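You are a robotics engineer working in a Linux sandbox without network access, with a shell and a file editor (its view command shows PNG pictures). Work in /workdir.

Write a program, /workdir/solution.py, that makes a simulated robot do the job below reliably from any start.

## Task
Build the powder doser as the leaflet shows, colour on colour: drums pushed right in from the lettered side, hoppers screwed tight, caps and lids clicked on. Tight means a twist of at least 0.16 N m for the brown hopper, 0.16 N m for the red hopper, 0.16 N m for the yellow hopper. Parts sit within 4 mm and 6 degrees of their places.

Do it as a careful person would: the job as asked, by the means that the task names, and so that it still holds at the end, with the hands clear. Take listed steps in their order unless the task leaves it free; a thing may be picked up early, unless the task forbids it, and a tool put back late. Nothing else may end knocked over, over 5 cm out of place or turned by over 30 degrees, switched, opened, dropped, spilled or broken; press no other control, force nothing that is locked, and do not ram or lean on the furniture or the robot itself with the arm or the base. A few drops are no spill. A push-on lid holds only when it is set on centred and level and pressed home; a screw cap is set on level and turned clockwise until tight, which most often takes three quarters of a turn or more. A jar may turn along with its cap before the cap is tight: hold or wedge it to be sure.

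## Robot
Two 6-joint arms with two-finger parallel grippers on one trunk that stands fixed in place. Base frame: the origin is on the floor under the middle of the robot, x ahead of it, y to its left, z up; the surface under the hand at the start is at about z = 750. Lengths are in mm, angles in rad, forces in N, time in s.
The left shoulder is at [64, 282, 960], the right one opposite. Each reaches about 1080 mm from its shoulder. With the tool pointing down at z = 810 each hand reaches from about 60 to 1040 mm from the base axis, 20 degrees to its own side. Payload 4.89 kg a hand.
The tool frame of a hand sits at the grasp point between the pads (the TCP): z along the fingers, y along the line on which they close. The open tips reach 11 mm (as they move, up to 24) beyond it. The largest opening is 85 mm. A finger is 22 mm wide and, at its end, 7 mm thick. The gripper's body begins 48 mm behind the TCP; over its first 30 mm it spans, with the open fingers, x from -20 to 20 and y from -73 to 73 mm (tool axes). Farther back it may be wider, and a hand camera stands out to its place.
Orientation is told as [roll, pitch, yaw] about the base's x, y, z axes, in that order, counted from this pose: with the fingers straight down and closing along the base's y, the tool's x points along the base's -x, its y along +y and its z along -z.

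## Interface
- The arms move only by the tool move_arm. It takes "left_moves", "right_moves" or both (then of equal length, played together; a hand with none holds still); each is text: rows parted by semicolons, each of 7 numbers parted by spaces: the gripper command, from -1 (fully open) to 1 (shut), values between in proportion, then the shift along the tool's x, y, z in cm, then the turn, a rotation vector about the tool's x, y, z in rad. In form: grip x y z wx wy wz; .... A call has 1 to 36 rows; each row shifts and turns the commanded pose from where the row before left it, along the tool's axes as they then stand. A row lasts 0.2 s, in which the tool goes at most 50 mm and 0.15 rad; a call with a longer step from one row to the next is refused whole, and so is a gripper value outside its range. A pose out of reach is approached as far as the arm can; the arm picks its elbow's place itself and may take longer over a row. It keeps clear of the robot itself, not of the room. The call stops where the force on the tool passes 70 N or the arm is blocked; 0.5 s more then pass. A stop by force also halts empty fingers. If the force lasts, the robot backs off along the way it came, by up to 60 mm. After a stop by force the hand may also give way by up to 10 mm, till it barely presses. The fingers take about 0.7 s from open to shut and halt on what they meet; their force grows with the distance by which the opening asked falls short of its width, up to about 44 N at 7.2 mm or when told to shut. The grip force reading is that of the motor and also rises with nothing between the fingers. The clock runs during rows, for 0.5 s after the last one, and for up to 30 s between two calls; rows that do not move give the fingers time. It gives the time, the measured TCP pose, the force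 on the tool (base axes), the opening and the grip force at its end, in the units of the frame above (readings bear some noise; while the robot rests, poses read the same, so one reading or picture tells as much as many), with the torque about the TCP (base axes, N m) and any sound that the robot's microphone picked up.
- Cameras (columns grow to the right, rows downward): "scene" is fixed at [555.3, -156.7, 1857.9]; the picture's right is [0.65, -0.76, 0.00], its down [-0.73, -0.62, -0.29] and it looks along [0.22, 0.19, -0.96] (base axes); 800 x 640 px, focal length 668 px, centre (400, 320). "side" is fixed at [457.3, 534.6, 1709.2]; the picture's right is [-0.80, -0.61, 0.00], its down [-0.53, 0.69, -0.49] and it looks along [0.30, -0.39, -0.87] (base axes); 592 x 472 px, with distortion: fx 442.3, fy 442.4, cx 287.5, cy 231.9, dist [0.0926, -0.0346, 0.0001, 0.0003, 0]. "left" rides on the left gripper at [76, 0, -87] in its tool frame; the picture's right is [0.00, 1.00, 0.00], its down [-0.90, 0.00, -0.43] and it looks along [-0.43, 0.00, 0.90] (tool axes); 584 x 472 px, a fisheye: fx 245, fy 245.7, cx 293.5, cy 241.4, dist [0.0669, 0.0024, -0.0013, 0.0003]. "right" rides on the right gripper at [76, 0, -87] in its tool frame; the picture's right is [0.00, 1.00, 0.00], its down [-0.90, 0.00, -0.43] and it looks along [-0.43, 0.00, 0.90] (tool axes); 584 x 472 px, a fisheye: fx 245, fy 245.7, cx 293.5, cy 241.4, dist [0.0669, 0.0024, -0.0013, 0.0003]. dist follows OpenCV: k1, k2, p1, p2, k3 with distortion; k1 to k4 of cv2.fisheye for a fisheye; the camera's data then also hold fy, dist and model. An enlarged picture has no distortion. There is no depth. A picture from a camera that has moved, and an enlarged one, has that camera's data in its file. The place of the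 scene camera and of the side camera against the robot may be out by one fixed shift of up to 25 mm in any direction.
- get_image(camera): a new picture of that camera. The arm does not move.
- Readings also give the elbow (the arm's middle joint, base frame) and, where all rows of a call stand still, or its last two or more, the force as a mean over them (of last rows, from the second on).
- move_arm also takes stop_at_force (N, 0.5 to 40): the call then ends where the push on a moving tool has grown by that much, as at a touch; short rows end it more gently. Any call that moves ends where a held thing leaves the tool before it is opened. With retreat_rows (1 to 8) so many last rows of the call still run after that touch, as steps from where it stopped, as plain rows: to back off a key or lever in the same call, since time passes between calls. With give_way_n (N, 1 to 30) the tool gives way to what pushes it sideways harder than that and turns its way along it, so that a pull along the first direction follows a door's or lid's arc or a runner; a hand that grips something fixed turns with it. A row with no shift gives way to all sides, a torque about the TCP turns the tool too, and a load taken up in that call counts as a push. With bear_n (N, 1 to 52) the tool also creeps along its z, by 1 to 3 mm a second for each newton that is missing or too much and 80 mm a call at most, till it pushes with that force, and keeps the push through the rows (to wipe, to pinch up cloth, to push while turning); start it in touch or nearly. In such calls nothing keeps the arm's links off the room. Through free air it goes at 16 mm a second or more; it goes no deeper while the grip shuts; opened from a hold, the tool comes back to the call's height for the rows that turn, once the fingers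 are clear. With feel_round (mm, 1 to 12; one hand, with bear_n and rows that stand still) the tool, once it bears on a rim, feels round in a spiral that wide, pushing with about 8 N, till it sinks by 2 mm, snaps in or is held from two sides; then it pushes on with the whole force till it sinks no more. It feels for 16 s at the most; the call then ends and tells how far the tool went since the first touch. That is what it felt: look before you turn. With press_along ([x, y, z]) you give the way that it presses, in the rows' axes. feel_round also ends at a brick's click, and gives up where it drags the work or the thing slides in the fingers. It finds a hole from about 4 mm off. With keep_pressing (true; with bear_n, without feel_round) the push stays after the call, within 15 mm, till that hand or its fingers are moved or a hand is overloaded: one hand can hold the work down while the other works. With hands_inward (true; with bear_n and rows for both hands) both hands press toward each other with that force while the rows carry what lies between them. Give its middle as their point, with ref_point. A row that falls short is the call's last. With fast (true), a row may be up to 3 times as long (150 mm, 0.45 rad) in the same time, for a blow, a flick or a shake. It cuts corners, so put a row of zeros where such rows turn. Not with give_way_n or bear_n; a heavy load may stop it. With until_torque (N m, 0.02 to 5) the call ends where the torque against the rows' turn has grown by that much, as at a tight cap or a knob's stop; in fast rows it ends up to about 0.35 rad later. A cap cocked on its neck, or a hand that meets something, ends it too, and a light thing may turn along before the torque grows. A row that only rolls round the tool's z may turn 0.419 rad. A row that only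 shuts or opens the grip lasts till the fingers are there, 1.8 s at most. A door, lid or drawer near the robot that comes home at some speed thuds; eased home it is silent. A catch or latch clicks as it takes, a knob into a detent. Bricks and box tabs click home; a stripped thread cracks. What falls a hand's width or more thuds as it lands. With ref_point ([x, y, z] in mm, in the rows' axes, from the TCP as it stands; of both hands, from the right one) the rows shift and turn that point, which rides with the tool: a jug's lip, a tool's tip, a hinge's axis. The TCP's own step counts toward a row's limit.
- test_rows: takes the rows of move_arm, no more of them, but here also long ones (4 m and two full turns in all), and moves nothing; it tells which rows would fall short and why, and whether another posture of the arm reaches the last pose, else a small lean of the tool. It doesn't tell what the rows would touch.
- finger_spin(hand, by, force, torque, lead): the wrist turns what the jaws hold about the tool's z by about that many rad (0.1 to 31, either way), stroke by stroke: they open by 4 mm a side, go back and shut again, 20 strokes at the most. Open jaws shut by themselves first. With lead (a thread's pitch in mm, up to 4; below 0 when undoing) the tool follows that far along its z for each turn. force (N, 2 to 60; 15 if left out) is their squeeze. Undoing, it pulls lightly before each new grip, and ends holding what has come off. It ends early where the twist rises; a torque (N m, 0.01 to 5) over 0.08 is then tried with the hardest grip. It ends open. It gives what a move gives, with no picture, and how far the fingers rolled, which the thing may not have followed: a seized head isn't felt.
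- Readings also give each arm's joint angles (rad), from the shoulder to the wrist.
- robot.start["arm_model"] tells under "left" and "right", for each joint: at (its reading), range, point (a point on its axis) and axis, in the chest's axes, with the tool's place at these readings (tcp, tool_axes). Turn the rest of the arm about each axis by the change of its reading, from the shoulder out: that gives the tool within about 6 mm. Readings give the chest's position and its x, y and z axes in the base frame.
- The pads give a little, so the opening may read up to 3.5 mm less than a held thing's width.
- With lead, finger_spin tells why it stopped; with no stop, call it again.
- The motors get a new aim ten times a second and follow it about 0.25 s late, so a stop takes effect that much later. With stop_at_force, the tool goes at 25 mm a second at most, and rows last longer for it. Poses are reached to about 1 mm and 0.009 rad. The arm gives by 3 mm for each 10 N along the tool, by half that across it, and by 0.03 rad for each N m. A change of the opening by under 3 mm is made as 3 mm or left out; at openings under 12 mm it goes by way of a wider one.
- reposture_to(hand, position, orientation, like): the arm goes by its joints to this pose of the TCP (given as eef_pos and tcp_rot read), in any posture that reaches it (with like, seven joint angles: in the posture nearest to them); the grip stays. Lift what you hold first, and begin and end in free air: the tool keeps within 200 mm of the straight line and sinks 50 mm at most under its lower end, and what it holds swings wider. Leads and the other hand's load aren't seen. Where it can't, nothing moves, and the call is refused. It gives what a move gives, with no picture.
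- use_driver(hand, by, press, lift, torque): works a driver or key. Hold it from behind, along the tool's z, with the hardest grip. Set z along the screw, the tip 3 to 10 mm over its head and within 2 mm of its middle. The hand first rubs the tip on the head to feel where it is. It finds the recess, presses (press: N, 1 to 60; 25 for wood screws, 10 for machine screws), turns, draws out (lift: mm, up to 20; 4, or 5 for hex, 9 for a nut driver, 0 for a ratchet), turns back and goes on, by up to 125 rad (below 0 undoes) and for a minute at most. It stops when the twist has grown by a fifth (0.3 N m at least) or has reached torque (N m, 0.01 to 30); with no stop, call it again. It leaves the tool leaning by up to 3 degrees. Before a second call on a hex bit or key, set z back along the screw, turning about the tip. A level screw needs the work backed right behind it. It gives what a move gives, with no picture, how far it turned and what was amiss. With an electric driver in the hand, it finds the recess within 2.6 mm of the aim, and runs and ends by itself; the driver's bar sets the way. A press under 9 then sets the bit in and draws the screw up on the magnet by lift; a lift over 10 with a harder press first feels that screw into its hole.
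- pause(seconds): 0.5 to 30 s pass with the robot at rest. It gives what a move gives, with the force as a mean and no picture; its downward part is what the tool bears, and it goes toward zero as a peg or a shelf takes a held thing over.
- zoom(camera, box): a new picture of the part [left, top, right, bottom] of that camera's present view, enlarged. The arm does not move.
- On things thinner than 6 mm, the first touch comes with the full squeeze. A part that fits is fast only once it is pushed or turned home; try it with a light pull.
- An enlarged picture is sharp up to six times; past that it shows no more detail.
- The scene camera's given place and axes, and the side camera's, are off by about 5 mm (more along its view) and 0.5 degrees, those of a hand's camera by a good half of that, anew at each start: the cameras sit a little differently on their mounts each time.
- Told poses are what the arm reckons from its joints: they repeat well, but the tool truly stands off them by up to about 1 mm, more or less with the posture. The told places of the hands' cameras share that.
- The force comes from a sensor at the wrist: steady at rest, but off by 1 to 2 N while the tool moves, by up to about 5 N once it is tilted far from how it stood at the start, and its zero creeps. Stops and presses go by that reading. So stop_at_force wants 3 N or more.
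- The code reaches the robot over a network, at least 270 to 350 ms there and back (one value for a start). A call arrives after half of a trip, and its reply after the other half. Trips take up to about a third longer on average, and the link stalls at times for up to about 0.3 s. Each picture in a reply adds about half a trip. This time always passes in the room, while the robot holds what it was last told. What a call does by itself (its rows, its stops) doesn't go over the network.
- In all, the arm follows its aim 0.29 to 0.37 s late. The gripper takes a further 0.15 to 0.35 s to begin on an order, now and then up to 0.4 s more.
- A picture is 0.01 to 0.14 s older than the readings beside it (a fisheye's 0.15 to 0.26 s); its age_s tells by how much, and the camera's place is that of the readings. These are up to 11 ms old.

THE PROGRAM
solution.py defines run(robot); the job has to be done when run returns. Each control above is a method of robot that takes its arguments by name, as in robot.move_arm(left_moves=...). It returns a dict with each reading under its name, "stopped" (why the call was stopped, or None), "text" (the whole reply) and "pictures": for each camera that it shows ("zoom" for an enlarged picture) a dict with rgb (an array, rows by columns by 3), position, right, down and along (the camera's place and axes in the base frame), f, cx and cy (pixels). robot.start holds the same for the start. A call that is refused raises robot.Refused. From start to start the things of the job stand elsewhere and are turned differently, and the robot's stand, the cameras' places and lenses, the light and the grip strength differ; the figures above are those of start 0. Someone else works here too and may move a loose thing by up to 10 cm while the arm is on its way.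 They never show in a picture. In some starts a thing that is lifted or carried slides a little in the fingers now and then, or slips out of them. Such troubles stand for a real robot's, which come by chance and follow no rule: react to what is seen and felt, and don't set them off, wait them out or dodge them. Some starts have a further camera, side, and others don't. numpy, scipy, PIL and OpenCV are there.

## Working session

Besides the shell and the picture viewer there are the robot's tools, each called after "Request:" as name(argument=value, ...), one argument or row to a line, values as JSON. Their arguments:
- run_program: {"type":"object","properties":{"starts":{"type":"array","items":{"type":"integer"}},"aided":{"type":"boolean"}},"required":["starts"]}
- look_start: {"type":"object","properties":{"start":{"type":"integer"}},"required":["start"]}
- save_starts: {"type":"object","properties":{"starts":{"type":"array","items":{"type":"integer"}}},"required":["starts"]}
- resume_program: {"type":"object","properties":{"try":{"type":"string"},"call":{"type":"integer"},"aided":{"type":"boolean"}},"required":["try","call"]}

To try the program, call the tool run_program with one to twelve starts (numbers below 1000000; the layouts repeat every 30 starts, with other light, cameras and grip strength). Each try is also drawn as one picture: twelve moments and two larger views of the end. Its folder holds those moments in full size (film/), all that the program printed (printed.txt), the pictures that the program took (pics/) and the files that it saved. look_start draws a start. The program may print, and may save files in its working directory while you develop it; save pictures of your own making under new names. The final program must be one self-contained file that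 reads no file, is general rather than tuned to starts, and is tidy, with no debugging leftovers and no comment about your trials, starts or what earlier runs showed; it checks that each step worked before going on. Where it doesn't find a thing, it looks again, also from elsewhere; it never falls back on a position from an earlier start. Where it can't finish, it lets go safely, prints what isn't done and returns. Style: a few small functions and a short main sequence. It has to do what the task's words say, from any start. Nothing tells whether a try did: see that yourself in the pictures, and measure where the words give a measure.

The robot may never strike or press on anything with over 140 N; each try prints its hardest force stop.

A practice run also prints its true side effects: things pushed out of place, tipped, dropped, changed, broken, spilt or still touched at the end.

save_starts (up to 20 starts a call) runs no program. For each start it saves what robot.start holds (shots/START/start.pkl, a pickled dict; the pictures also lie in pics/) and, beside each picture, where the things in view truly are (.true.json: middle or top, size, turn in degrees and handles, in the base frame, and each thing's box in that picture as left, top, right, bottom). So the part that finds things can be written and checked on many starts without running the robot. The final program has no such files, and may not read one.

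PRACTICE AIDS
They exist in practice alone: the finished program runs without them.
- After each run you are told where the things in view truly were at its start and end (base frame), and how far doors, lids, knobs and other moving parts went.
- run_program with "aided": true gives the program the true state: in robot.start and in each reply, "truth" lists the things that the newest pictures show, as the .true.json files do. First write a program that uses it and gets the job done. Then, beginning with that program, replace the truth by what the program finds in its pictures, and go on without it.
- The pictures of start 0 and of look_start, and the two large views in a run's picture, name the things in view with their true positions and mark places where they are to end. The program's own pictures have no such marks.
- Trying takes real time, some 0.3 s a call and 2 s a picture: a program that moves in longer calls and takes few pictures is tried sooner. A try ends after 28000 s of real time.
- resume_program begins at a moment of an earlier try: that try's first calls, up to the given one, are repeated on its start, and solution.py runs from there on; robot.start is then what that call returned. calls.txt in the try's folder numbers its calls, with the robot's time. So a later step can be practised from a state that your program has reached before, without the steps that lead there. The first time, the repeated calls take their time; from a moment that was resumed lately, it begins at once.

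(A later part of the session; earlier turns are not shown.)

```bash
cd /workdir; cat dev/src/10_geom.py dev/src/20_solids.py dev/src/25_parts.py
```

```text
"""Builds the powder doser.

Every part has a solid model.  The hand cameras find the parts by fitting these models to
pictures, a planner picks grasps (setting a part down on the way where it has to be turned),
and each joint is made by feel and then checked by sight.  Lengths in mm, angles in rad.
"""
from copy import copy
from dataclasses import dataclass
from functools import cache, cached_property, partial
from itertools import product

import cv2
import numpy as np
from scipy.spatial import cKDTree
from scipy.spatial.transform import Rotation

# ---------------------------------------------------------------- poses

X, Y, Z = np.eye(3)
DOWN = np.diag([-1.0, 1.0, -1.0])
inv = np.linalg.inv
norm = np.linalg.norm


def pose(p=(0, 0, 0), R=None):
    T = np.eye(4)
    T[:3, 3] = p
    if R is not None:
        T[:3, :3] = R
    return T


def shift(x=0.0, y=0.0, z=0.0):
    return pose((x, y, z))


def turn(axis, angle):
    return pose(R=Rotation.from_rotvec(np.multiply(axis, angle)).as_matrix())


def apply(T, points):
    return points @ np.swapaxes(T[..., :3, :3], -1, -2) + (T[:3, 3] if T.ndim == 2 else T[..., None, :3, 3])


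def unit(v):
    return v / np.maximum(norm(v, axis=-1, keepdims=True), 1e-9)


def rotvec(R):
    return Rotation.from_matrix(R[..., :3, :3]).as_rotvec()


def angle_between(a, b):
    return np.arccos(np.clip(np.sum(unit(a) * unit(b), -1), -1, 1))


def stride(a, b):
    """How far apart two poses are; 0.01 rad counts as a millimetre."""
    return max(norm((a - b)[:3, 3]), 100 * norm(rotvec(inv(a) @ b)))


def swing(a, b):
    """The least turn that takes direction a to direction b."""
    return turn(unit(np.cross(a, b)), angle_between(a, b))


def levelled(T, point):
    """The pose tipped about one of its points till its z is upright."""
    middle = pose(apply(T, point))
    return middle @ swing(T[:3, 2], Z) @ inv(middle) @ T


def heading(v):
    return np.arctan2(v[..., 1], v[..., 0])


def grid(*axes):
    return np.stack(np.meshgrid(*axes, indexing="ij"), -1).reshape(-1, len(axes)).astype(float)


def spaced(low, high, step):
    """Midpoints of equal pieces of an interval, each at most `step` long."""
    n = max(1, int(np.ceil(abs(high - low) / step)))
    return low + (high - low) * (np.arange(n) + 0.5) / n


def around(n):
    return np.arange(n) * 2 * np.pi / n


# ---------------------------------------------------------------- solid models

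STEP = 2.0


def line(a, b):
    a, b = np.array(a, float), np.array(b, float)
    t = spaced(0, 1, STEP / norm(b - a))
    return a + t[:, None] * (b - a), np.tile(unit(b - a), (len(t), 1))


def loop(*corners):
    return [line(a, b) for a, b in zip(corners, corners[1:] + corners[:1])]


def circle(r, z, frame=np.eye(4)):
    a = spaced(0, 2 * np.pi, STEP / r)
    points = np.c_[r * np.cos(a), r * np.sin(a), np.full(len(a), z)]
    return apply(frame, points), np.c_[-np.sin(a), np.cos(a), 0 * a] @ frame[:3, :3].T


class Box:
    """A block centred on x, y; its upright edges may be rounded."""

    def __init__(self, size, z, at=(0, 0), rounded=0.0):
        self.half = np.array([size[0], size[1], z[1] - z[0]]) / 2
        self.mid = np.array([*at, (z[0] + z[1]) / 2])
        self.rounded = rounded

    def inside(self, p):
        d = np.abs(p - self.mid) - self.half
        corner = np.maximum(d[..., :2] + self.rounded, 0)
        return (d.max(-1) <= 0) & (np.sum(corner ** 2, -1) <= self.rounded ** 2)

    def curves(self):
        found = []
        for k in range(2 if self.rounded > 2 else 3):
            along = np.eye(3)[k] * (self.half[k] - self.rounded)
            for signs in grid([-1, 1], [-1, 1]):
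                middle = self.half * np.insert(signs, k, 0)
                if k == 2:
                    middle -= np.sign(middle) * 0.3 * self.rounded
                found.append(line(self.mid + middle - along, self.mid + middle + along))
        return found

    def skin(self):
        faces = []
        for k in range(3):
            axes = [[-h, h] if i == k else spaced(-h, h, 2 * STEP) for i, h in enumerate(self.half)]
            faces.append(grid(*axes) + self.mid)
        return np.vstack(faces)

    def limbs(self, eye):
        return []


class Lathe:
    """A body of revolution, from its closed (radius, height) profile."""

    def __init__(self, profile, frame=np.eye(4), smooth=()):
        self.profile, self.frame, self.smooth = np.array(profile, float), frame, smooth
        self.low = self.profile.min(0) * [0, 1] - [0, 1]
        self.section = np.zeros((np.ceil(self.profile.max(0) - self.low + 1) * 10).astype(int)[::-1], np.uint8)
        cv2.fillPoly(self.section, [np.rint((self.profile - self.low) * 10).astype(np.int32)], 1)
        sides = [(a, b) for a, b in zip(self.profile, np.roll(self.profile, -1, 0)) if a[0] + b[0] > 0]
        self.rings = np.vstack([np.c_[line(a, b)] for a, b in sides])

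    def inside(self, p):
        p = apply(inv(self.frame), p)
        rows, columns = self.section.shape
        i = np.clip(np.rint((p[..., 2] - self.low[1]) * 10), 0, rows - 1).astype(int)
        j = np.clip(np.rint(np.hypot(p[..., 0], p[..., 1]) * 10), 0, columns - 1).astype(int)
        return self.section[i, j] > 0

    def curves(self):
        return [circle(r, z, self.frame) for i, (r, z) in enumerate(self.profile) if r > 0 and i not in self.smooth]

    def skin(self):
        return np.vstack([circle(r, z, self.frame)[0][::2] for r, z in self.rings[::2, :2]])

    def limbs(self, eye):
        """The outline that the curved faces show to an eye at this point."""
        eye = apply(inv(self.frame), eye)
        r, z, dr, dz = self.rings[np.abs(self.rings[:, 3]) > 0.3].T
        cosine = (r - dr / dz * (z - eye[2])) / max(np.hypot(eye[0], eye[1]), 1e-6)
        r, z, dr, dz, cosine = (v[np.abs(cosine) < 0.97] for v in (r, z, dr, dz, cosine))
        found = []
        for side in (-1, 1):
            a = heading(eye) + side * np.arccos(cosine)
            c, s = np.cos(a), np.sin(a)
            out = np.c_[c * dz, s * dz, -dr]
            found.append((apply(self.frame, np.c_[r * c, r * s, z]),
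                          *(v @ self.frame[:3, :3].T for v in (np.c_[dr * c, dr * s, dz], out))))
        return found


def rod(r, z, at=(0, 0)):
    return Lathe([(0, z[0]), (r, z[0]), (r, z[1]), (0, z[1])], shift(*at))


class Solid:
    """Bodies with holes cut from them; knows its surface and the edges that a camera sees."""

    CELL = 0.5
    PROBES = unit(grid(*[[-1, -0.3, 0.3, 1]] * 3))
    OUTLOOKS = unit(np.array([p for p in grid(*[range(-3, 4)] * 3) if np.abs(p).max() == 3]))

    def __init__(self, bodies, holes=(), marks=(), glass=()):
        self.bodies, self.holes, self.glass = list(bodies), list(holes), list(glass)
        shapes = self.bodies + self.holes
        skin = np.vstack([s.skin() for s in shapes])
        on, out = self.outward(skin)
        self.skin, self.skin_out = skin[on], out[on]
        curves = [c for s in shapes for c in s.curves()] + list(marks)
        points, tangents = (np.vstack(c) for c in zip(*curves))
        on, out = self.outward(points)
        self.edges = points[on], tangents[on], out[on]
        self.hull = np.vstack([self.skin, self.edges[0]] + [g.skin() for g in self.glass])
        self.low, self.high = self.hull.min(0) - 1, self.hull.max(0) + 1
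        self.middle, self.radius = (self.low + self.high) / 2, norm(self.high - self.low) / 2
        axes = [np.arange(a, b + self.CELL, self.CELL) for a, b in zip(self.low, self.high)]
        self.cells = np.stack([self.inside(grid([x], *axes[1:])).reshape(len(axes[1]), -1) for x in axes[0]])
        self.outer = ~self.hides(self.skin + 0.7 * self.skin_out, self.skin + 99 * self.skin_out)

    def inside(self, p):
        return np.any([b.inside(p) for b in self.bodies], 0) & ~np.any([h.inside(p) for h in self.holes], 0)

    def outward(self, points):
        """Which points lie on the surface, and the way out from each."""
        free = ~self.inside(points[:, None] + 0.6 * self.PROBES)
        return (free.mean(1) > 0.05) & (free.mean(1) < 0.97), unit(free @ self.PROBES)

    def hides(self, points, eye):
        """Whether the solid stands between each point and the eye."""
        rays = unit(eye - points)
        with np.errstate(divide="ignore", invalid="ignore"):
            ends = np.sort([(self.low - points) / rays, (self.high - points) / rays], 0)
        enter, leave = np.maximum(np.nanmax(ends[0], 1), 0), np.nanmin(ends[1], 1)
        hidden = enter < leave
        if hidden.any():
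            t = enter[hidden, None] + np.arange(0, (leave - enter)[hidden].max(), 1.0)
            path = (points[hidden] - self.low)[:, None] + t[..., None] * rays[hidden, None]
            index = np.rint(path / self.CELL).astype(int).transpose(2, 0, 1)
            hidden[hidden] = self.cells.take(np.ravel_multi_index(index, self.cells.shape, mode="clip")).any(1)
        return hidden

    def seen_edges(self, eye, grain=1.0):
        """Points and tangents of the edges and outlines seen from the eye, one to each grain of the picture."""
        limbs = [limb for body in self.bodies + self.glass for limb in body.limbs(eye)]
        points, tangents, out = (np.vstack(v) for v in zip(*limbs, self.edges))
        rays = unit(eye - points)
        front = np.flatnonzero(np.sum(rays * out, 1) > -0.85)
        seen = front[~self.hides(points[front] + 0.7 * out[front], eye)]
        flat = rays[seen] @ np.linalg.svd([eye - self.middle])[2][1:].T * norm(eye - self.middle)
        seen = seen[np.sort(np.unique(np.floor(flat / grain) @ [1e4, 1], return_index=True)[1])]
        return points[seen], tangents[seen]

    def seen_skin(self, eye, count):
        facing = np.flatnonzero(self.outer & (np.sum(unit(eye - self.skin) * self.skin_out, 1) > 0.15))
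        facing = facing[::max(1, len(facing) // count)]
        return self.skin[facing][~self.hides(self.skin[facing] + 0.7 * self.skin_out[facing], eye)]

    @cache
    def sketch(self, outlook):
        """A few edge points, their tangents and a few face points, as seen from one of the outlooks."""
        eye = self.middle + 500 * self.OUTLOOKS[outlook]
        points, tangents = self.seen_edges(eye, 4.0)
        return [v[spaced(0, len(v), len(v) / (n - 0.5)).astype(int)]
                for v, n in ((points, 48), (tangents, 48), (self.seen_skin(eye, 40), 16))]

    def sketches(self, eyes):
        outlooks = ((eyes - self.middle) @ self.OUTLOOKS.T).argmax(1)
        return [np.array(v) for v in zip(*map(self.sketch, outlooks))]


# ---------------------------------------------------------------- the parts

QUARTER = np.pi / 2
STATIONS = {"brown": 85.0, "red": 0.0, "yellow": -85.0}
POSTS = (145.0, -145.0)
AXLE = turn(Y, QUARTER)
UPRIGHT, UPSIDE_DOWN, LYING = np.eye(4), turn(X, np.pi), turn(X, QUARTER)
ROUND = [turn(Z, a) for a in around(24)]


@dataclass(eq=False)
class Kind:
    """A sort of part."""

    name: str
    solid: Solid
    rests: list  # the ways it can lie
    sector: float  # how far it can turn about its own z before it looks alike; 0 for a round part
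    pinches: list  # closing axis, width, point gripped, depths of the tips past it (best first), drawback
    spins: list  # turns that leave it the same
    twins: list  # motions that hardly change its looks
    lead: float = 0.0  # how far from its seat it first meets its host
    proud: float = 0.0  # how far from its seat it is let go, to be driven home
    brinks: tuple = ()  # ways to stand it on edge so that it settles upright when let go

    @property
    def seatings(self):
        """The turns in which it can take its seat.  A drum is free to turn there; its pocket is best up."""
        return np.array(self.twins if self is DRUM else self.spins)

    def grounded(self, T):
        """The pose turned like T, with its middle over the origin and its lowest point at height 0."""
        R = pose(R=T[:3, :3])
        x, y, _ = apply(R, self.solid.middle)
        return shift(-x, -y, -apply(R, self.solid.hull)[:, 2].min()) @ R

    @cached_property
    def turns(self):
        """Its rests, at headings that lie some 7 mm apart at its rim."""
        found = []
        for rest in self.rests:
            sector = self.sector if abs(rest[2, 2]) > 0.999 else 2 * np.pi
            found += [turn(Z, a) @ self.grounded(rest) for a in spaced(-sector / 2, sector / 2, 7 / self.solid.radius)]
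        return np.array(found)

    @cached_property
    def stances(self):
        """All the ways it can be set down, apart from its heading; the brinks come last."""
        poses = np.array([self.grounded(rest @ twin) for rest in self.rests for twin in self.twins])
        distinct = np.unique(np.rint(poses[:, 2, :3] * 50).astype(int), axis=0, return_index=True)[1]
        return np.array([*poses[np.sort(distinct)], *map(self.grounded, self.brinks)])

    @property
    def landings(self):
        """For each stance, the one in which it comes to rest."""
        return np.r_[np.arange(len(self.stances) - len(self.brinks)), np.zeros(len(self.brinks), int)]

    def obscurity(self, grip):
        """Seen through its mouth, a glass part is hard to measure."""
        return float(bool(self.solid.glass) and angle_between(apply(grip, EYE) - self.solid.middle, Z) < 0.7)

    @cached_property
    def grips(self):
        """Tool poses in the part's frame that can hold it, with their widths and drawbacks."""
        found = []
        for axis, width, point, depths, drawback in self.pinches:
            for pitch, (rank, depth) in product(around(24), enumerate(depths)):
                grip = pose(point) @ swing(Y, axis) @ turn(Y, pitch) @ shift(z=depth - tip(width))
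                found += [(G, width, drawback + 0.3 * rank + self.obscurity(G)) for G in (grip, grip @ turn(Z, np.pi))
                          if not fouls(apply(inv(G), self.solid.hull[::2]), width)]
        return [np.array(column) for column in zip(*found)]


PLINTH = Kind(
    "plinth",
    Solid([Box((110, 330), (0, 16), rounded=10)],
          [rod(23.4, (6, 16), (0, y)) for y in STATIONS.values()] + [Box((36.8, 16.8), (6, 16), (0, y)) for y in POSTS]),
    rests=[UPRIGHT], sector=QUARTER, pinches=[], spins=[UPRIGHT], twins=[UPRIGHT])
BRIDGE = Kind(
    "bridge",
    Solid([Box((56, 324), (0, 16), rounded=5)],
          [Box((22.8, 22.8), (0, 16), (0, y)) for y in STATIONS.values()] + [rod(6.5, (0, 16), (0, y)) for y in POSTS],
          [side for y in STATIONS.values()
           for side in loop((-25.8, y - 18, 16), (-15.8, y - 18, 16), (-15.8, y + 18, 16), (-25.8, y + 18, 16))]),
    rests=[UPRIGHT], sector=QUARTER, pinches=[(X, 56, (0, y, 8), (5, 2), abs(y) / 30) for y in (-30, 0, 30)],
    spins=[UPRIGHT], twins=[UPRIGHT], lead=26)
POST = Kind(
    "upright",
    Solid([Box((54, 16), (0, 68.5)), Box((36, 16), (-10, 0)), Lathe([(0, 68), (6, 68), (6, 94), (4.2, 96), (0, 96)])]),
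    rests=[UPRIGHT, LYING, AXLE], sector=np.pi,
    pinches=[(Y, 16, (0, 0, 52), (14, 6), 0), (X, 54, (0, 0, 48), (10, 4, 1), 0.5)],
    spins=ROUND[::12], twins=[UPRIGHT], lead=10)
CUP = Kind(
    "cup",
    Solid([Lathe([(0, 0), (20.5, 0), (22.3, 1.5), (22.3, 12), (26.7, 35.8), (24.4, 35.8), (20, 12), (18.3, 3), (0, 3)],
                 smooth=(3, 6))]),
    rests=[UPRIGHT, turn(X, 1.44), UPSIDE_DOWN], sector=0, pinches=[(Y, 53.4, (0, 0, 34), (14, 9), 0)],
    spins=ROUND, twins=[UPRIGHT, shift(z=36) @ UPSIDE_DOWN], lead=10)
CAP = Kind(
    "cap",
    Solid([Lathe([(7.3, 0), (11.3, 0), (11.3, 14.2), (8.5, 17), (0, 17), (0, 13), (6.25, 13), (6.25, 1.3)])]),
    rests=[UPRIGHT, LYING, UPSIDE_DOWN], sector=0, pinches=[(Y, 22.6, (0, 0, 8.5), (5.5, 3, 1, -1.5), 0)],
    spins=ROUND, twins=[UPRIGHT, shift(z=17) @ UPSIDE_DOWN], lead=9, proud=1.5)
HOUSING = Kind(
    "housing",
    Solid([Box((43.6, 43.6), (0.2, 33.8), rounded=1), Box((22, 22), (-14, 1)),
           Lathe([(0, 33), (17, 33), (17, 34), (17, 42.5), (15.5, 44), (0, 44)], smooth=(4,))],
          [Lathe([(0, 44), (13.7, 44), (13.7, 36), (4, 27), (4, 20), (0, 20)]),
           Lathe([(0, -21.8), (11.9, -21.8), (10.4, -20.3), (10.4, 16), (0, 16)], shift(z=17) @ AXLE)]),
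    rests=[UPRIGHT, LYING, UPSIDE_DOWN], sector=QUARTER,
    pinches=[(Y, 43.6, (0, 0, 17), (9, 3), 0), (X, 43.6, (0, 0, 17), (9, 3), 0.3)],
    spins=[UPRIGHT], twins=ROUND[::6], lead=14)
DRUM = Kind(
    "drum",
    Solid([Lathe([(0, -16), (11.5, -16), (13.2, -14.2), (13.2, 0), (10, 0), (10, 35), (8.3, 36.7), (0, 36.7)], AXLE)],
          marks=loop(*[(x, side * y, np.sqrt(100 - y * y)) for x, side in ((15.7, 1), (27.7, -1)) for y in (-5, 0, 5)])),
    rests=[turn(Y, 0.09), inv(AXLE)], sector=2 * np.pi,
    pinches=[(turn(X, a)[:3, 1], width, (x, 0, 0), (8, 4), drawback) for a in around(24)[:12]
             for width, x, drawback in ((26.4, -10, 0), (20, 16, 0.6))],
    spins=[UPRIGHT], twins=[turn(X, a) for a in around(18)], lead=36.7, proud=11)
HOPPER = Kind(
    "hopper",
    Solid([Lathe([(17.5, 0.8), (21.4, 0.8), (21.4, 12.1), (17.8, 12.1)]),
           Lathe([(28.3, 41), (28.3, 77.3), (27.6, 77.3), (27, 72), (27, 55), (27.6, 41)], smooth=(2, 3, 4, 5))],
          glass=[Lathe([(20, 12), (28, 32), (28, 79.6), (26, 79.6), (26, 32), (18, 12)])]),
    rests=[UPRIGHT, LYING, UPSIDE_DOWN], sector=0,
    pinches=[(Y, 56.4, (0, 0, 62), (10, 5), 0), (Y, 56.4, (0, 0, 46), (10, 5), 0.1), (Z, 78.8, (0, 0, 40.2), (-8,), 2)],
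    spins=ROUND, twins=[UPRIGHT, shift(z=118.3) @ UPSIDE_DOWN], lead=8.7, proud=4.3)
LID = Kind(
    "lid",
    Solid([Lathe([(0, -6), (22, -6), (24, -4), (24, 0), (28.8, 0), (28.8, 3.5), (27.5, 4.8), (9, 4.8), (9, 18.5),
                  (7.2, 20.3), (0, 20.3)], smooth=(6,))]),
    rests=[UPRIGHT, turn(X, np.pi - 0.64), UPSIDE_DOWN], sector=0,
    pinches=[(Y, 18, (0, 0, 13), (5.5, 3, 0.5), 0), (Y, 57.6, (0, 0, 2), (6, 3), 1)],
    spins=ROUND, twins=[UPRIGHT], lead=6, proud=1.4, brinks=(turn(X, 1.25),))


class Part:
    """One thing of the kit, and the seat that it is to take in its host."""

    def __init__(self, kind, paint, host=None, seat=(0, 0, 0)):
        self.kind, self.solid, self.paint, self.host, self.seat = kind, kind.solid, paint, host, pose(seat)
        self.station = seat[1] + (host.station if host else 0)
        self.pose, self.doubted = None, False
        self.built, self.fast, self.done = not host, not kind.proud, not host  # set in; driven home; seen to be home
        self.tries, self.misgivings = 8, 0  # steps that may yet be spent on it; pictures of it in hand that left doubt

    def __str__(self):
        return f"{self.paint} {self.kind.name}" if self.paint in STATIONS else self.kind.name

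    def at(self, T):
        """The part as it would be at another pose."""
        double = copy(self)
        double.pose = T
        return double

    @property
    def middle(self):
        return apply(self.pose, self.solid.middle)

    @property
    def hull(self):
        return apply(self.pose, self.solid.hull)

    @property
    def way_out(self):
        return self.host.pose[:3, :3] @ (-X if self.kind is DRUM else Z)

    def goal(self, out=0.0):
        """Its pose when it stands so far out of its seat."""
        return pose(out * self.way_out) @ self.host.pose @ self.seat

    @property
    def berths(self):
        """Poses that it may have in its seat or on the way in; a drum droops as it comes out."""
        if not self.built or not self.host:
            return []
        if self.kind is not DRUM:
            return [self.goal(out) for out in {0, self.kind.proud}]
        return [self.goal() @ turn(Y, -1.2 / (33.5 - out)) @ shift(x=-out) for out in range(0, 30, 4)]

    def errors(self):
        """How far it stands out of its seat, how far beside it, and by what angle it is turned from it."""
        goal = self.goal()
        offset = self.middle - apply(goal, self.solid.middle)
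        axis = 0 if self.kind is DRUM else 2
        angle = angle_between(goal[:3, axis], self.pose[:3, axis])
        if self.kind.sector and self.kind is not DRUM:
            angle = norm(rotvec(inv(goal) @ self.pose @ self.kind.spins), axis=1).min()
        return offset @ self.way_out, norm(np.cross(offset, self.way_out)), angle

    def sink(self, out=0.0):
        """Takes it to have been driven in till it stands so far out."""
        self.pose = pose((out - self.errors()[0]) * self.way_out) @ self.pose

    @property
    def engaged(self):
        """Whether it still sticks in its seat, however little."""
        out, aside, _ = self.errors() if self.host.built else (np.inf, 0, 0)
        return -5 < out < self.kind.lead and aside < 12

    @property
    def entered(self):
        out, aside, angle = self.errors()
        return out < self.kind.proud + max(3.5, self.kind.lead / 4) and aside < 5 and angle < 0.17

    @property
    def home(self):
        if not self.built or not self.host:
            return self.built
        out, aside, angle = self.errors()
        return self.fast and np.hypot(out, aside) < (2.3 if self.kind is DRUM else 3.0) and angle < 0.085

    @property
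    def finished(self):
        return self.done and not self.doubted and (not self.host or self.host.finished)


def kit():
    """All parts, in the order of the leaflet."""
    plinth = Part(PLINTH, "slate")
    bridge = Part(BRIDGE, "beech", plinth, (0, 0, 86))
    colours = sorted(STATIONS, key=lambda colour: abs(STATIONS[colour]))
    housings = [Part(HOUSING, colour, bridge, (0, STATIONS[colour], 16)) for colour in colours]
    hoppers = [Part(HOPPER, housing.paint, housing, (0, 0, 34.5)) for housing in housings]
    return [plinth, *(Part(CUP, "white", plinth, (0, STATIONS[colour], 6)) for colour in colours),
            *(Part(POST, "beech", plinth, (0, y, 16)) for y in POSTS), bridge,
            *(Part(CAP, "black", bridge, (0, y, 16.5)) for y in POSTS), *housings,
            *(Part(DRUM, "white", housing, (-22, 0, 17)) for housing in housings), *hoppers,
            *(Part(LID, hopper.paint, hopper, (0, 0, 77.7)) for hopper in hoppers)]
```

```bash
cd /workdir; cat dev/src/30_arm.py
```

```text
# ---------------------------------------------------------------- arms

BASE = np.array([60.0, 420.0, 960.0])
UPPER_ARM, FOREARM, WRIST_ASIDE, WRIST_OUT, HAND = 425.0, 392.0, 134.0, 100.0, 242.0
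WIDEST, SLACK = 85.0, 11.0
EYE = np.array([76.0, 0.0, -87.0])  # about where the camera rides on the gripper
SPRING = 0.3  # how far the arm gives for each newton


class Mishap(Exception):
    """Something did not go as planned."""


def tip(gap):
    """How far the fingertips stand beyond the TCP at this opening."""
    return np.sqrt(57.5 ** 2 - (gap / 2 - 5.5) ** 2) - 32.5


def hand_boxes(gap):
    """The gripper as boxes (low corner, high corner) in the tool frame; the fingers come first."""
    y, z = gap / 2, tip(gap)
    finger = np.array([[(-11, y, z - 37.5), (11, y + 7, z)],
                       [(-7.5, y + 7, z - 38), (7.5, y + 15, z - 6.5)],
                       [(-19.5, y, -62), (19.5, y + 18, z - 37.5)],
                       [(-15, y + 18, -62), (15, y + 33, z - 42)]])
    body = [[(-20, -42, -100), (20, 42, -48)], [(-15, -73, -95), (15, 73, -58)],
            [(-56, -38, -125), (38, 38, -82)], [(38, -16, -125), (98, 16, -82)]]
    return np.vstack([finger, np.sort(finger * [1, -1, 1], 1), body])


def swept_boxes(width):
    """The room that the gripper takes while it closes on, or lets go of, something of this width."""
    shut, ajar = hand_boxes(width), hand_boxes(min(width + SLACK, WIDEST) if width else 0)
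    return np.stack([np.minimum(shut, ajar)[:, 0], np.maximum(shut, ajar)[:, 1]], 1)


def fouls(points, width):
    """Whether the gripper would meet any of these points (tool frame) on its way to a grip."""
    low, high = swept_boxes(width + 1.5).transpose(1, 0, 2)[:, :, None]
    return bool(((points > low - [1.5, 0, 999]) & (points < high + [1.5, 0, 1.5])).all(-1).any())


@cache
def hand_points(width):
    """Points along the edges and over the ends of the gripper's boxes."""
    points = []
    for i, (low, high) in enumerate(swept_boxes(width)):
        axes = [np.linspace(a, b, int((b - a) / (5 if i in (0, 1, 4, 5) else 14)) + 2) for a, b in zip(low, high)]
        p = grid(*axes)
        points.append(p[(p[:, 2] == high[2]) | (np.sum((p == low) | (p == high), 1) >= 2)])
    return np.vstack(points)


def lean(tools):
    return angle_between(tools[..., :3, 2], -Z)


def aimed(yaw, tilt=0.0, toward=0.0):
    """The tool pointing down, turned by `yaw`, then leant so that it points toward a heading."""
    return turn([np.sin(toward), -np.cos(toward), 0], tilt) @ turn(Z, yaw) @ pose(R=DOWN)


def fingertip(aims, point, push):
    """Tool poses, turned like the aims, that bring the edge of the shut fingertips leading a push to a point."""
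    edges = np.clip(100 * aims[:, :3, 0] @ push, -11, 11)
    return np.array([pose(point) @ aim @ shift(-edge, 0, -tip(0)) for aim, edge in zip(aims, edges)])


class Posture:
    """The arm's joints for tool poses, and the strain of getting there (inf: out of reach)."""

    def __init__(self, side, tools):
        mirror = np.array([1, side, 1])
        along, across = tools[..., :3, 2] * mirror, tools[..., :3, 0] * mirror
        wrist = tools[..., :3, 3] * mirror - BASE - HAND * along
        span = np.maximum(np.hypot(wrist[..., 0], wrist[..., 1]), WRIST_ASIDE + 1)
        swing = heading(wrist) + np.arcsin(WRIST_ASIDE / span)
        out = np.stack([np.cos(swing), np.sin(swing), 0 * swing], -1)
        aside = np.cross(Z, out)
        spindle = unit(np.cross(along, aside))
        knuckle = wrist - WRIST_OUT * spindle + WRIST_ASIDE * aside
        ahead, up = np.sum(knuckle * out, -1), knuckle[..., 2]
        cosine = (ahead ** 2 + up ** 2 - UPPER_ARM ** 2 - FOREARM ** 2) / (2 * UPPER_ARM * FOREARM)
        bend = np.arccos(np.clip(cosine, -1, 1))
        lift = np.arctan2(ahead, up) - np.arctan2(FOREARM * np.sin(bend), UPPER_ARM + FOREARM * np.cos(bend))
        elbow = UPPER_ARM * (np.sin(lift)[..., None] * out + np.cos(lift)[..., None] * Z)
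        self.neutral = -spindle * mirror
        self.roll = side * np.arctan2(np.sum(np.cross(spindle, across) * along, -1), -np.sum(spindle * across, -1))
        sideways = np.abs(np.sum(along * aside, -1))
        fine = (bend > 0.22) & (bend < 2.7) & (ahead > 130) & (sideways < 0.93) & (np.abs(self.roll) < 2.95)
        strain = 3 * np.maximum(0.6 - bend, 0) + 0.04 * self.roll ** 2 + 5 * np.maximum(sideways - 0.75, 0)
        self.strain = np.where(fine, strain, np.inf)
        links = [wrist + 105 * along, wrist + 50 * along, wrist, wrist - WRIST_OUT * spindle, knuckle]
        links += [knuckle + t * (elbow - knuckle) for t in (0.2, 0.4, 0.6, 0.8, 1.0)]
        self.links = (np.stack(links, -2) + BASE) * mirror
        self.radii = np.array([42, 45, 60, 60, 62, 48, 48, 48, 48, 70])


class Arm:
    """One arm with its gripper and camera; remembers the latest readings."""

    def __init__(self, robot, name):
        self.robot, self.name, self.side = robot, name, 1 if name == "left" else -1
        self.load = self.grip = self.other = None  # the part held, the tool's pose in its frame, the other arm
        self.opening, self.width, self.staying, self.snaps = WIDEST, 0.0, False, 0
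        self.rest = pose((430, 520 * self.side, 1050), DOWN)
        self.read(robot.start)
        self.lens = robot.start["pictures"][name]
        self.camera = Camera(inv(self.pose) @ camera_pose(self.lens))

    def read(self, reply):
        told = {key[len(self.name) + 1:]: value for key, value in reply.items() if key.startswith(self.name + "_")}
        self.pose = pose(told["eef_pos"], Rotation.from_euler("xyz", told["tcp_rot"]).as_matrix() @ DOWN)
        self.force, self.gap, self.stopped = np.array(told["wrist_force"]), told["finger_gap"], reply["stopped"] or ""
        self.snaps += any("heard" in row and "snap" in row for row in reply["text"].splitlines())
        if self.load:
            self.load.pose = self.pose @ inv(self.grip)
            if self.gap < 4:
                lost, self.load = self.load, None
                raise Mishap(f"the {lost} slipped out of the fingers")

    def posture(self, tools):
        return Posture(self.side, tools)

    def play(self, steps, **options):
        """Plays steps, each a pose relative to the one before; false if the robot stopped early."""
        grip = 1 - 2 * self.opening / WIDEST
        rows = [" ".join(f"{v:.5f}" for v in (grip, *step[:3, 3] / 10, *rotvec(step))) for step in steps]
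        for first in range(0, len(rows), 36):
            self.read(self.robot.move_arm(**{self.name + "_moves": ";".join(rows[first:first + 36])}, **options))
            if "left the tool" in self.stopped:
                self.read(self.robot.pause(seconds=1))
                raise Mishap(f"something slipped in the {self.name} hand")
            if self.stopped:
                return False
        return True

    def between(self, a, b, fractions):
        """Poses on the straight way from a to b, with the wrist rolling within its range."""
        t = np.asarray(fractions)[:, None]
        way = np.tile(np.eye(4), (len(t), 1, 1))
        way[:, :3, 3] = a[:3, 3] * (1 - t) + b[:3, 3] * t
        way[:, :3, 2] = along = unit(a[:3, 2] * (1 - t) + b[:3, 2] * t)
        roll = self.posture(a).roll * (1 - t) + self.posture(b).roll * t
        way[:, :3, 0] = Rotation.from_rotvec(-along * roll).apply(self.posture(way).neutral)
        way[:, :3, 1] = np.cross(along, way[:, :3, 0])
        return way

    def move(self, *goals, step=45.0, **options):
        """Goes through the goals in straight lines, by at most `step` a row, and eases to a halt."""
        way = [self.pose]
        for goal in goals:
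            fine = [way[-1], *self.between(way[-1], goal, np.linspace(0, 1, 21)[1:])]
            hops = inv(fine[:-1]) @ fine[1:]
            rows = 20 * max(norm(hops[:, :3, 3], axis=1).max() / step, norm(rotvec(hops), axis=1).max() / 0.14)
            count = max(1, int(np.ceil(rows)))
            ticks = np.arange(1.0, count + 1)
            if goal is goals[-1] and rows * step > 12 and step > 6:
                ticks = np.r_[ticks[:-1], count - 0.25, count - 0.04, count]
            way += list(self.between(way[-1], goal, ticks / count))
        return self.play(inv(way[:-1]) @ way[1:], **options)

    def go(self, *goals, **options):
        """A move that is meant to get through; a short one with a load is made warily."""
        if self.load and norm((self.pose - goals[-1])[:3, 3]) < 60 and len(goals) == 1:
            options.update(stop_at_force=15)
        if not self.move(*goals, **options) or norm((self.pose - goals[-1])[:3, 3]) > 20:
            raise Mishap(f"the {self.name} arm was held up ({self.stopped or 'out of reach'})")

    def settle(self, goal):
        """Goes to a nearby goal and takes up what error is left."""
        for _ in range(2):
            if stride(self.pose, goal) > 1.1:
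                self.go(goal, step=15)

    def feel(self, goal, force, step=1.5):
        """Creeps toward a goal and eases off at a touch; true if it touched."""
        start, before = self.pose, self.force
        if self.move(goal, step=step, stop_at_force=force):
            return False
        back = unit((start - goal)[:3, 3])
        self.move(pose(back * np.clip(SPRING * ((self.force - before) @ back - 2), 0, 8)) @ self.pose, step=5)
        return True

    def wriggle(self, way):
        """Bears along a way and feels round in a spiral, till what it holds sinks in."""
        self.play([np.eye(4)] * 3, bear_n=10, feel_round=3, press_along=(way @ self.pose[:3, :3]).tolist())

    def jaws(self, opening):
        self.opening = float(np.clip(opening, 0, WIDEST))
        self.play([np.eye(4)] * 2)

    def foresee(self, tool):
        """A blank view, as the hand camera would have it past its load from this pose."""
        axes = dict(zip(("right", "down", "along", "position"), (tool @ self.camera.told)[:3].T))
        view = View({"rgb": np.zeros((200, 200, 3)), "f": 90, "cx": 100, "cy": 100, **axes}, self.camera, self.gap)
        return view.behind([(self.load.solid, tool @ inv(self.grip))])

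    def picture(self, points, margin=12.0):
        """An enlarged picture from the hand camera that takes in these points."""
        p = apply(inv(self.pose @ self.camera.mount), points)
        slopes = np.clip(p[:, :2] / np.maximum(p[:, 2:], 1), -1.4, 1.4)
        middle = (slopes.max(0) + slopes.min(0)) / 2
        half = max(np.ptp(slopes, axis=0).max() / 2 + margin / np.median(p[:, 2]), 0.2)
        rim = middle + half * np.array([(-1, -1), (-1, 1), (1, -1), (1, 1)])
        off = norm(rim, axis=1, keepdims=True)
        angle = np.arctan(off)
        bent = angle * np.polyval([*self.lens["dist"][::-1], 1], angle ** 2)
        pixels = rim / off * bent * self.lens["f"] + [self.lens["cx"], self.lens["cy"]]
        box = np.clip([*pixels.min(0), *pixels.max(0)], 0, self.lens["rgb"].shape[1::-1] * 2)
        picture = self.robot.zoom(camera=self.name, box=[int(round(v)) for v in box])["pictures"]["zoom"]
        return View(picture, self.camera, self.gap)
```

```bash
cd /workdir; cat dev/src/40_vision.py
```

```text
# ---------------------------------------------------------------- seeing


TABLE = 750.0
AREA = (420, -660), (1160, 660)
PLAN_HEIGHT, PLAN_CELL, SLANTS = TABLE + 20, 2.0, 8
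# Middle and spread of log(red / green), log(green / blue) and log(brightness), with white at 0.
PAINTS = {"slate": ((0.0, 0.0, -0.8), (0.1, 0.1, 0.35)), "beech": ((0.25, 0.38, -0.25), (0.08, 0.12, 0.45)),
          "white": ((0.02, 0.04, -0.1), (0.08, 0.1, 0.6)), "black": ((0.03, 0.03, -1.4), (0.13, 0.15, 0.4)),
          "brown": ((0.43, 0.3, -0.8), (0.14, 0.15, 0.5)), "red": ((1.0, 0.14, -0.4), (0.28, 0.16, 0.7)),
          "yellow": ((0.17, 1.15, -0.2), (0.13, 0.38, 0.7))}


def likeness(colours, paint):
    """How well colours agree with a paint, from 0 to 1."""
    r, g, b = np.moveaxis(np.log(colours + 0.02), -1, 0)
    tones = r - g, g - b, np.maximum(r, np.maximum(g, b))
    return np.exp(-0.5 * sum(((tone - middle) / spread) ** 2 for tone, middle, spread in zip(tones, *PAINTS[paint])))


def camera_pose(picture):
    axes = np.c_[picture["right"], picture["down"], picture["along"]]
    return pose(picture["position"], Rotation.from_matrix(axes).as_matrix())


def sample(image, pixels):
    if not len(pixels):
        return np.zeros(pixels.shape[:-1] + image.shape[2:], np.float32)
    maps = pixels.reshape(len(pixels), -1, 2).astype(np.float32)
    found = cv2.remap(image, maps, None, cv2.INTER_LINEAR, borderMode=cv2.BORDER_CONSTANT)
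    return found.reshape(pixels.shape[:-1] + image.shape[2:]).astype(np.float32)


class Camera:
    """A hand camera: its place on the gripper as told, the correction found for that, its colour cast."""

    def __init__(self, told):
        self.told, self.fix, self.cast = told, np.eye(4), np.ones(3)

    @property
    def mount(self):
        return self.told @ self.fix

    def balance(self, views):
        """Takes the colour cast from the bright parts of its views."""
        colours = np.vstack([view.image[::8, ::8].reshape(-1, 3) / view.white for view in views])
        bright = colours[colours.min(1) > 0.6]
        self.cast = np.median(bright / bright.max(1, keepdims=True), 0)


class View:
    """A picture from a hand camera, with the gripper masked out."""

    def __init__(self, picture, camera, gap):
        self.camera, self.told = camera, camera_pose(picture)
        self.f, self.centre = picture["f"], np.array([picture["cx"], picture["cy"]]) - 0.5
        self.image = cv2.GaussianBlur(picture["rgb"].astype(np.uint16) * 256, (0, 0), 0.8)
        self.free = np.zeros(self.image.shape[:2], np.uint8)
        self.free[3:-3, 3:-3] = 1
        tool = self.told @ inv(camera.told)
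        for low, high in [*hand_boxes(gap)[:8], np.array([(-20, -42, -100), (20, 42, -54)])]:
            self.blank(apply(tool, grid(*np.c_[low - 1.5, high + 1.5])))
        self.white = np.percentile(self.image[::6, ::6].max(-1), 85)
        self.screens = []

    def blank(self, points):
        """Leaves out the part of the picture that these points span."""
        cv2.fillConvexPoly(self.free, cv2.convexHull(self.project(points).clip(-9999, 9999).astype(np.int32)), 0)

    def behind(self, screens):
        """The same view, knowing of solids that may stand in the way."""
        view = copy(self)
        view.screens = screens
        vars(view).pop("plan", None)
        return view

    @property
    def pose(self):
        return self.told @ self.camera.fix

    @property
    def eye(self):
        return self.pose[:3, 3]

    def project(self, points):
        p = apply(inv(self.pose), points)
        return self.f * p[..., :2] / np.maximum(p[..., 2:], 1) + self.centre

    def sees(self, points):
        seen = sample(self.free, self.project(points)) > 0
        for solid, T in self.screens:
            seen[seen] = ~solid.hides(apply(inv(T), points[seen]), apply(inv(T), self.eye))
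        return seen

    def colours(self, points):
        """Colours at points, with white at about 1."""
        return sample(self.image, self.project(points)) / (self.white * self.camera.cast).astype(np.float32)

    def flatten(self, points):
        """Where the rays through points meet the level plane of the plan."""
        eye = self.eye
        return eye[:2] + (points[..., :2] - eye[:2]) * (eye[2] - PLAN_HEIGHT) / (eye[2] - points[..., 2:])

    def level(self, image, corner, cell, shape, height):
        """The image as it would lie on a level plane; rows go along x."""
        K = np.array([[self.f, 0, self.centre[0]], [0, self.f, self.centre[1]], [0, 0, 1]])
        plane = np.array([[0, cell, corner[0]], [cell, 0, corner[1]], [0, 0, height], [0, 0, 1]])
        return cv2.warpPerspective(image, K @ inv(self.pose)[:3] @ plane, tuple(map(int, shape[::-1])),
                                   flags=cv2.INTER_LINEAR | cv2.WARP_INVERSE_MAP)

    @cached_property
    def plan(self):
        """The picture laid flat, as maps of edges by their slant and of paints; and the maps' corner."""
        rays = np.c_[(grid(*[(0, len(self.free))] * 2) - self.centre) / self.f, np.ones(4)] @ self.pose[:3, :3].T
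        rays[:, 2] = np.minimum(rays[:, 2], -0.6 * norm(rays[:, :2], axis=1))
        ground = self.flatten(self.eye + rays)
        where = ground.min(0), PLAN_CELL / 2, np.ceil(np.ptp(ground, axis=0) / PLAN_CELL) * 2, PLAN_HEIGHT
        blur = 0.4 * self.f / (self.eye[2] - PLAN_HEIGHT)
        image = cv2.GaussianBlur(self.image, (0, 0), blur) if blur > 0.8 else self.image
        colours = self.level(image, *where) / (self.white * self.camera.cast).astype(np.float32)
        free = cv2.erode(self.level(self.free, *where), np.ones((5, 5)), borderValue=0)
        logs = np.log(colours + 0.15)
        gx, gy = (cv2.Sobel(logs, -1, *order, scale=1 / 8) for order in ((0, 1), (1, 0)))
        xx, yy, xy = (np.einsum("ijk,ijk->ij", a, b) for a, b in ((gx, gx), (gy, gy), (gx, gy)))
        sharp = np.maximum(xx + yy - cv2.blur(xx + yy, (5, 5)), 0)
        strength = free * sharp / (sharp + 0.025 ** 2)
        slant = np.arctan2(-2 * xy, yy - xx + 1e-12)
        maps = [2 * cv2.GaussianBlur(strength * (np.cos(slant - a) + 0.3 * np.cos(2 * (slant - a))), (0, 0), 2.0)
                [::2, ::2] for a in around(SLANTS).astype(np.float32)]
        maps += [free[::2, ::2] * likeness(colours[::2, ::2], paint) for paint in PAINTS]
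        return np.pad((np.clip(maps, -1, 1) * 100).astype(np.int8), [(0, 0), (1, 1), (1, 1)]), where[0] - PLAN_CELL

    def hints(self, paint, point, radius):
        """Whether there is some of a paint, and something with edges, round a point."""
        maps, corner = self.plan
        (i, j), (k, l) = ((self.flatten(point) - corner + [[-radius], [radius]]) / PLAN_CELL).clip(0).astype(int)
        window = maps[:, i:k, j:l]
        return min(np.sum(window[SLANTS + list(PAINTS).index(paint)] > 50), np.sum(window[:SLANTS] > 35) / 3) > 20

    def match(self, solid, paint, turns, spots):
        """How well the solid suits the picture at each spot (rows) in each turn (columns)."""
        maps, corner = self.plan
        middle = spots.mean(0)
        placed = pose(middle) @ turns
        points, tangents, faces = solid.sketches(apply(inv(placed), self.eye[None])[:, 0])
        edges = self.flatten(apply(placed, points))
        slants = np.rint(heading(self.flatten(apply(placed, points + tangents)) - edges) * SLANTS / np.pi) % SLANTS
        layers = np.c_[slants, np.full(faces.shape[:2], SLANTS + list(PAINTS).index(paint))].astype(int)
        cells = np.rint((np.hstack([edges, self.flatten(apply(placed, faces))]) - corner) / PLAN_CELL).astype(int)
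        steps = np.rint((self.flatten(spots + placed[0, :3, :3] @ solid.middle + turns[0, :3, 3])
                         - self.flatten(apply(placed[0], solid.middle))) / PLAN_CELL).astype(int)
        low, high = cells.min((0, 1)) + steps.min(0), cells.max((0, 1)) + steps.max(0) + 1
        rows, columns = (np.arange(a, b).clip(0, n - 1) for a, b, n in zip(low, high, maps.shape[1:]))
        window = maps[:, rows[:, None], columns]
        strides = np.array([len(columns), 1])
        index = (layers * window[0].size + (cells - low) @ strides)[..., None] + steps @ strides
        values = window.ravel().take(index)
        return values[:, :48].sum(1, dtype=np.int16).T / 4800, values[:, 48:].sum(1, dtype=np.int16).T / 1600

    def edges_near(self, points, tangents, reach):
        """For each model edge point: the way across it, how far that way a pictured edge lies, its strength."""
        rays = points - self.eye
        across = unit(np.cross(rays, tangents))
        pixel = np.median(rays @ self.pose[:3, 2]) / self.f
        width = max(reach, 2 * pixel)
        step = max(pixel / 2, width / 16)
        offsets = step * np.arange(-int(width / step) - 2, int(width / step) + 3)
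        middle = self.project(points)
        sideways, along = ((self.project(points + 0.1 * v) - middle) * 10 for v in (across, tangents))
        strip = middle[:, None] + offsets[:, None] * sideways[:, None]
        colours = sum(sample(self.image, strip + k * 2 * unit(along)[:, None]) for k in (-1, 0, 1)) / (3 * self.white)
        slope = norm(colours[:, 2:] - colours[:, :-2], axis=-1) / (colours[:, 1:-1].mean(-1) + 0.15)
        before, here, after = slope[:, :-2], slope[:, 1:-1], slope[:, 2:]
        strength = ((here > before) & (here >= after)) * here ** 2 / (here ** 2 + 0.04 ** 2)
        best = np.arange(len(points)), (strength * np.exp(-1.4 * (offsets[2:-2] / width) ** 2)).argmax(1)
        fraction = (before - after)[best] / np.minimum(2 * (before - 2 * here + after)[best], -1e-6)
        seen = (sample(self.free, strip[:, [0, -1]]) > 0).all(1)
        return across, offsets[2:-2][best[1]] + step * fraction.clip(-1, 1), strength[best] * seen, width


def outline(solid, T, view):
    """The solid's edges that the view can see, in the solid's own frame."""
    eye = apply(inv(T), view.eye)
    points, tangents = solid.seen_edges(eye, 3 * norm(eye - solid.middle) / view.f)
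    seen = view.sees(apply(T, points + 1.5 * unit(eye - points))) & (angle_between(tangents, points - eye) > 0.2)
    return points[seen], tangents[seen]


def misfit(solid, T, view, edges, reach):
    """Weighted offsets of pictured edges from the model's, with the points and ways that they act along."""
    points = apply(T, edges[0])
    across, offset, strength, width = view.edges_near(points, edges[1] @ T[:3, :3].T, reach)
    weight = np.sqrt(strength / (1 + (2.5 * offset / width) ** 2))
    return points, across * weight[:, None], offset * weight


def nudge(twist, about):
    """The motion by a shift and a turn (in mm at 30 mm from the point `about`)."""
    return pose(about + twist[:3]) @ turn(twist[3:], 1 / 30) @ pose(-about)


def levers(points, ways, about):
    return np.c_[ways, np.cross(points - about, ways) / 30]


def springs(shifts, turns, R=np.eye(3)):
    """How stiffly a fit is tied to its guess, along and about the axes R."""
    axes = np.kron(np.eye(2), R)
    return axes @ np.diag([*shifts, *turns]) @ axes.T


def fit(solid, guess, views, reaches=(3, 2, 1.2, 0.7), stiffness=np.eye(6) * 0.1):
    """Moves a solid from a guess until its edges lie on those in the pictures."""
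    T, moved = guess, np.zeros(6)
    for reach in reaches:
        outlines = [(view, outline(solid, T, view)) for view in views]
        for _ in range(2):
            middle = apply(T, solid.middle)
            H, b = stiffness + np.eye(6), -stiffness @ moved
            for points, ways, offsets in (misfit(solid, T, v, e, reach) for v, e in outlines if len(e[0]) > 5):
                J = levers(points, ways, middle)
                H, b = H + J.T @ J, b + J.T @ offsets
            twist = np.linalg.solve(H, b)
            T, moved = nudge(twist, middle) @ T, moved + twist
    return T


def support(solid, T, views):
    """How well the pictures bear out each of the solid's visible edge points, from 0 to 1."""
    shares = [np.zeros(10)]
    for view in views:
        points, tangents = outline(solid, T, view)
        if len(points) > 5:
            _, offset, strength, width = view.edges_near(apply(T, points), tangents @ T[:3, :3].T, 1.2)
            shares.append(strength * np.exp(-(2 * offset / width) ** 2))
    return np.concatenate(shares)


def best_fit(solid, guesses, views, **options):
    """The best fit from several guesses, and its support; the first guess is kept unless another is clearly better."""
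    fits = [fit(solid, T, views, **options) for T in guesses]
    shares = [support(solid, T, views) for T in fits]
    merits = [share.sum() / np.sqrt(len(share)) for share in shares]
    best = np.argmax([1.07 * merits[0], *merits[1:]])
    return fits[best], shares[best].mean()


def calibrate(camera, solid, T, views):
    """Finds the camera's true place on its gripper from views of one solid; returns the solid's pose."""
    for reach in (5, 4, 3, 2, 1.2, 0.7, 0.5):
        outlines = [(view, outline(solid, T, view)) for view in views]
        for _ in range(3):
            middle = apply(T, solid.middle)
            H, b = np.eye(12), np.zeros(12)
            for view, edges in outlines:
                points, ways, offsets = misfit(solid, T, view, edges, reach)
                own = levers(apply(inv(view.pose), points), ways @ view.pose[:3, :3], 0)
                J = np.c_[levers(points, ways, middle), -own]
                H, b = H + J.T @ J, b + J.T @ offsets
            twist = np.linalg.solve(H, b)
            T, camera.fix = nudge(twist[:6], middle) @ T, camera.fix @ nudge(twist[6:], np.zeros(3))
    return T


def best_views(views, point, solid, count):
    """The views that would best show a solid at a point: all of it, large, and from above."""
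    ball = point + min(0.7 * solid.radius, 60) * np.vstack([np.eye(3), -np.eye(3), np.zeros(3)])
    rated = [(v.sees(ball).mean() ** 3 * v.f * (v.eye - point)[2] / norm(v.eye - point) ** 2, v) for v in views]
    rated.sort(key=lambda pair: -pair[0])
    return [view for rating, view in rated[:count] if rating > 0.25 * rated[0][0]]


def painted(solid, paint, T, views):
    """The share of the solid's visible faces that show its paint."""
    shares = [np.zeros(3)]
    for view in views:
        points = apply(T, solid.seen_skin(apply(inv(T), view.eye), 80))
        shares.append(likeness(view.colours(points), paint)[view.sees(points)])
    return np.concatenate(shares).mean()


def tilted(solid, T):
    """A pose tipped every way, by as much as lifts the solid's rim 10 mm, or by 0.28 at the most."""
    middle = pose(apply(T, solid.middle))
    hull = apply(inv(middle) @ T, solid.hull)
    axes = [turn(Z, a)[:3, 0] for a in around(8) + heading(T[:3, 1])]
    return [middle @ turn(axis, min(0.28, 10 / np.cross(axis, hull)[:, 2].max())) @ inv(middle) @ T for axis in axes]


def best_match(solid, paint, turns, spots, views):
    edges, faces = np.mean([view.match(solid, paint, turns, spots) for view in views], 0)
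    scores = (edges + 0.03) * (faces + 0.1)
    spot, k = np.unravel_index(scores.argmax(), scores.shape)
    return scores[spot, k], pose(spots[spot]) @ turns[k]


def rate(solid, paint, T, views):
    return support(solid, T, views).mean() * np.sqrt(painted(solid, paint, T, views))


def trust(part, T, views):
    """How well pictures bear out a part at a pose: mostly by its edges, as sheen can hide its paint."""
    colour = min(4 * painted(part.solid, part.paint, T, views), 1)
    return support(part.solid, T, views).mean() * np.sqrt(colour) / (0.75 if part.solid.glass else 1)


def merit(solid, paint, T, views):
    """Like the rating, but it gains by explaining more of the pictures."""
    shares = support(solid, T, views)
    return shares.sum() * np.sqrt(painted(solid, paint, T, views) / len(shares))


def rematch(solid, paint, guess, views):
    """The best match near a rough pose."""
    middle = apply(guess, solid.middle)
    spots = middle + grid(*[range(-6, 7, 2)] * 2, range(-9, 10, 3))
    turns = [turn(Z, k * 3 / solid.radius) @ pose(-middle) @ guess for k in (-1, 0, 1)]
    return best_match(solid, paint, np.array(turns), spots, views)


def polish(kind, paint, guess, views, rounds=3):
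    """The best pose near a guess and its rating; tries the part's twins, tilts and other heights too."""
    solid = kind.solid

    def likeliest(starts, count):
        return [T for _, T in sorted((rematch(solid, paint, T, views) for T in starts), key=lambda m: -m[0])[:count]]

    def winner(starts):
        fits = [fit(solid, T, views, (3, 1.5, 0.8)) for T in starts]
        return max(((merit(solid, paint, T, views), T) for T in fits), key=lambda pair: pair[0])

    best, T = winner([guess] + likeliest([guess @ twin for twin in kind.twins], 1))
    for _ in range(rounds):
        middle = pose(apply(T, solid.middle))
        level = min(kind.turns, key=lambda rest: norm(rest[2, :3] - T[2, :3]))
        starts = [shift(z=dz) @ middle @ swing(T[:3, :3] @ level[2, :3], Z) @ inv(middle) @ T
                  for dz in (-5, 5)]
        starts += likeliest([T @ twin for twin in kind.twins[1:]], 2)
        starts += likeliest([tipped for U in [T] + starts[2:3] for tipped in tilted(solid, U)], 3)
        score, found = winner(starts)
        if score > best:
            T = found
        if score < 1.03 * best:
            break
        best = score
    return rate(solid, paint, T, views), T


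def leading(solid, rated, count):
    """The best of some rated poses that lie apart."""
    kept = []
    for rating, T in sorted(rated, key=lambda pair: -pair[0]):
        if len(kept) < count and all(norm(apply(T - U, solid.middle)) > 12 for _, U in kept):
            kept.append((rating, T))
    return kept


def sightings(kind, paint, views, low, high, count):
    """Rated poses at which the views show such a part within a rectangle of the table, best first."""
    solid = kind.solid
    tile = grid(*[spaced(-24, 24, 4)] * 2, (-20, -9))
    rough = []
    for middle in grid(spaced(low[0], high[0], 48), spaced(low[1], high[1], 48), [PLAN_HEIGHT]):
        near = best_views(views, middle, solid, 4)
        if near and np.mean([view.hints(paint, middle, 20 + solid.radius / 2) for view in near]) >= 0.5:
            rough.append(best_match(solid, paint, kind.turns, tile + middle, near))
    found = leading(solid, rough, 8 * count)
    for keep, refine in ((3 * count + 1, partial(rematch, solid, paint)),
                         (count + 2, partial(polish, kind, paint, rounds=0)), (count + 2, partial(polish, kind, paint))):
        rated = []
        for _, guess in found:
            near = best_views(views, apply(guess, solid.middle), solid, 4) or views[:1]
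            rating, T = refine(guess, near)
            rated.append((rating * min(len(near) / 3, 1), T))
        found = leading(solid, rated, keep)
    return found
```

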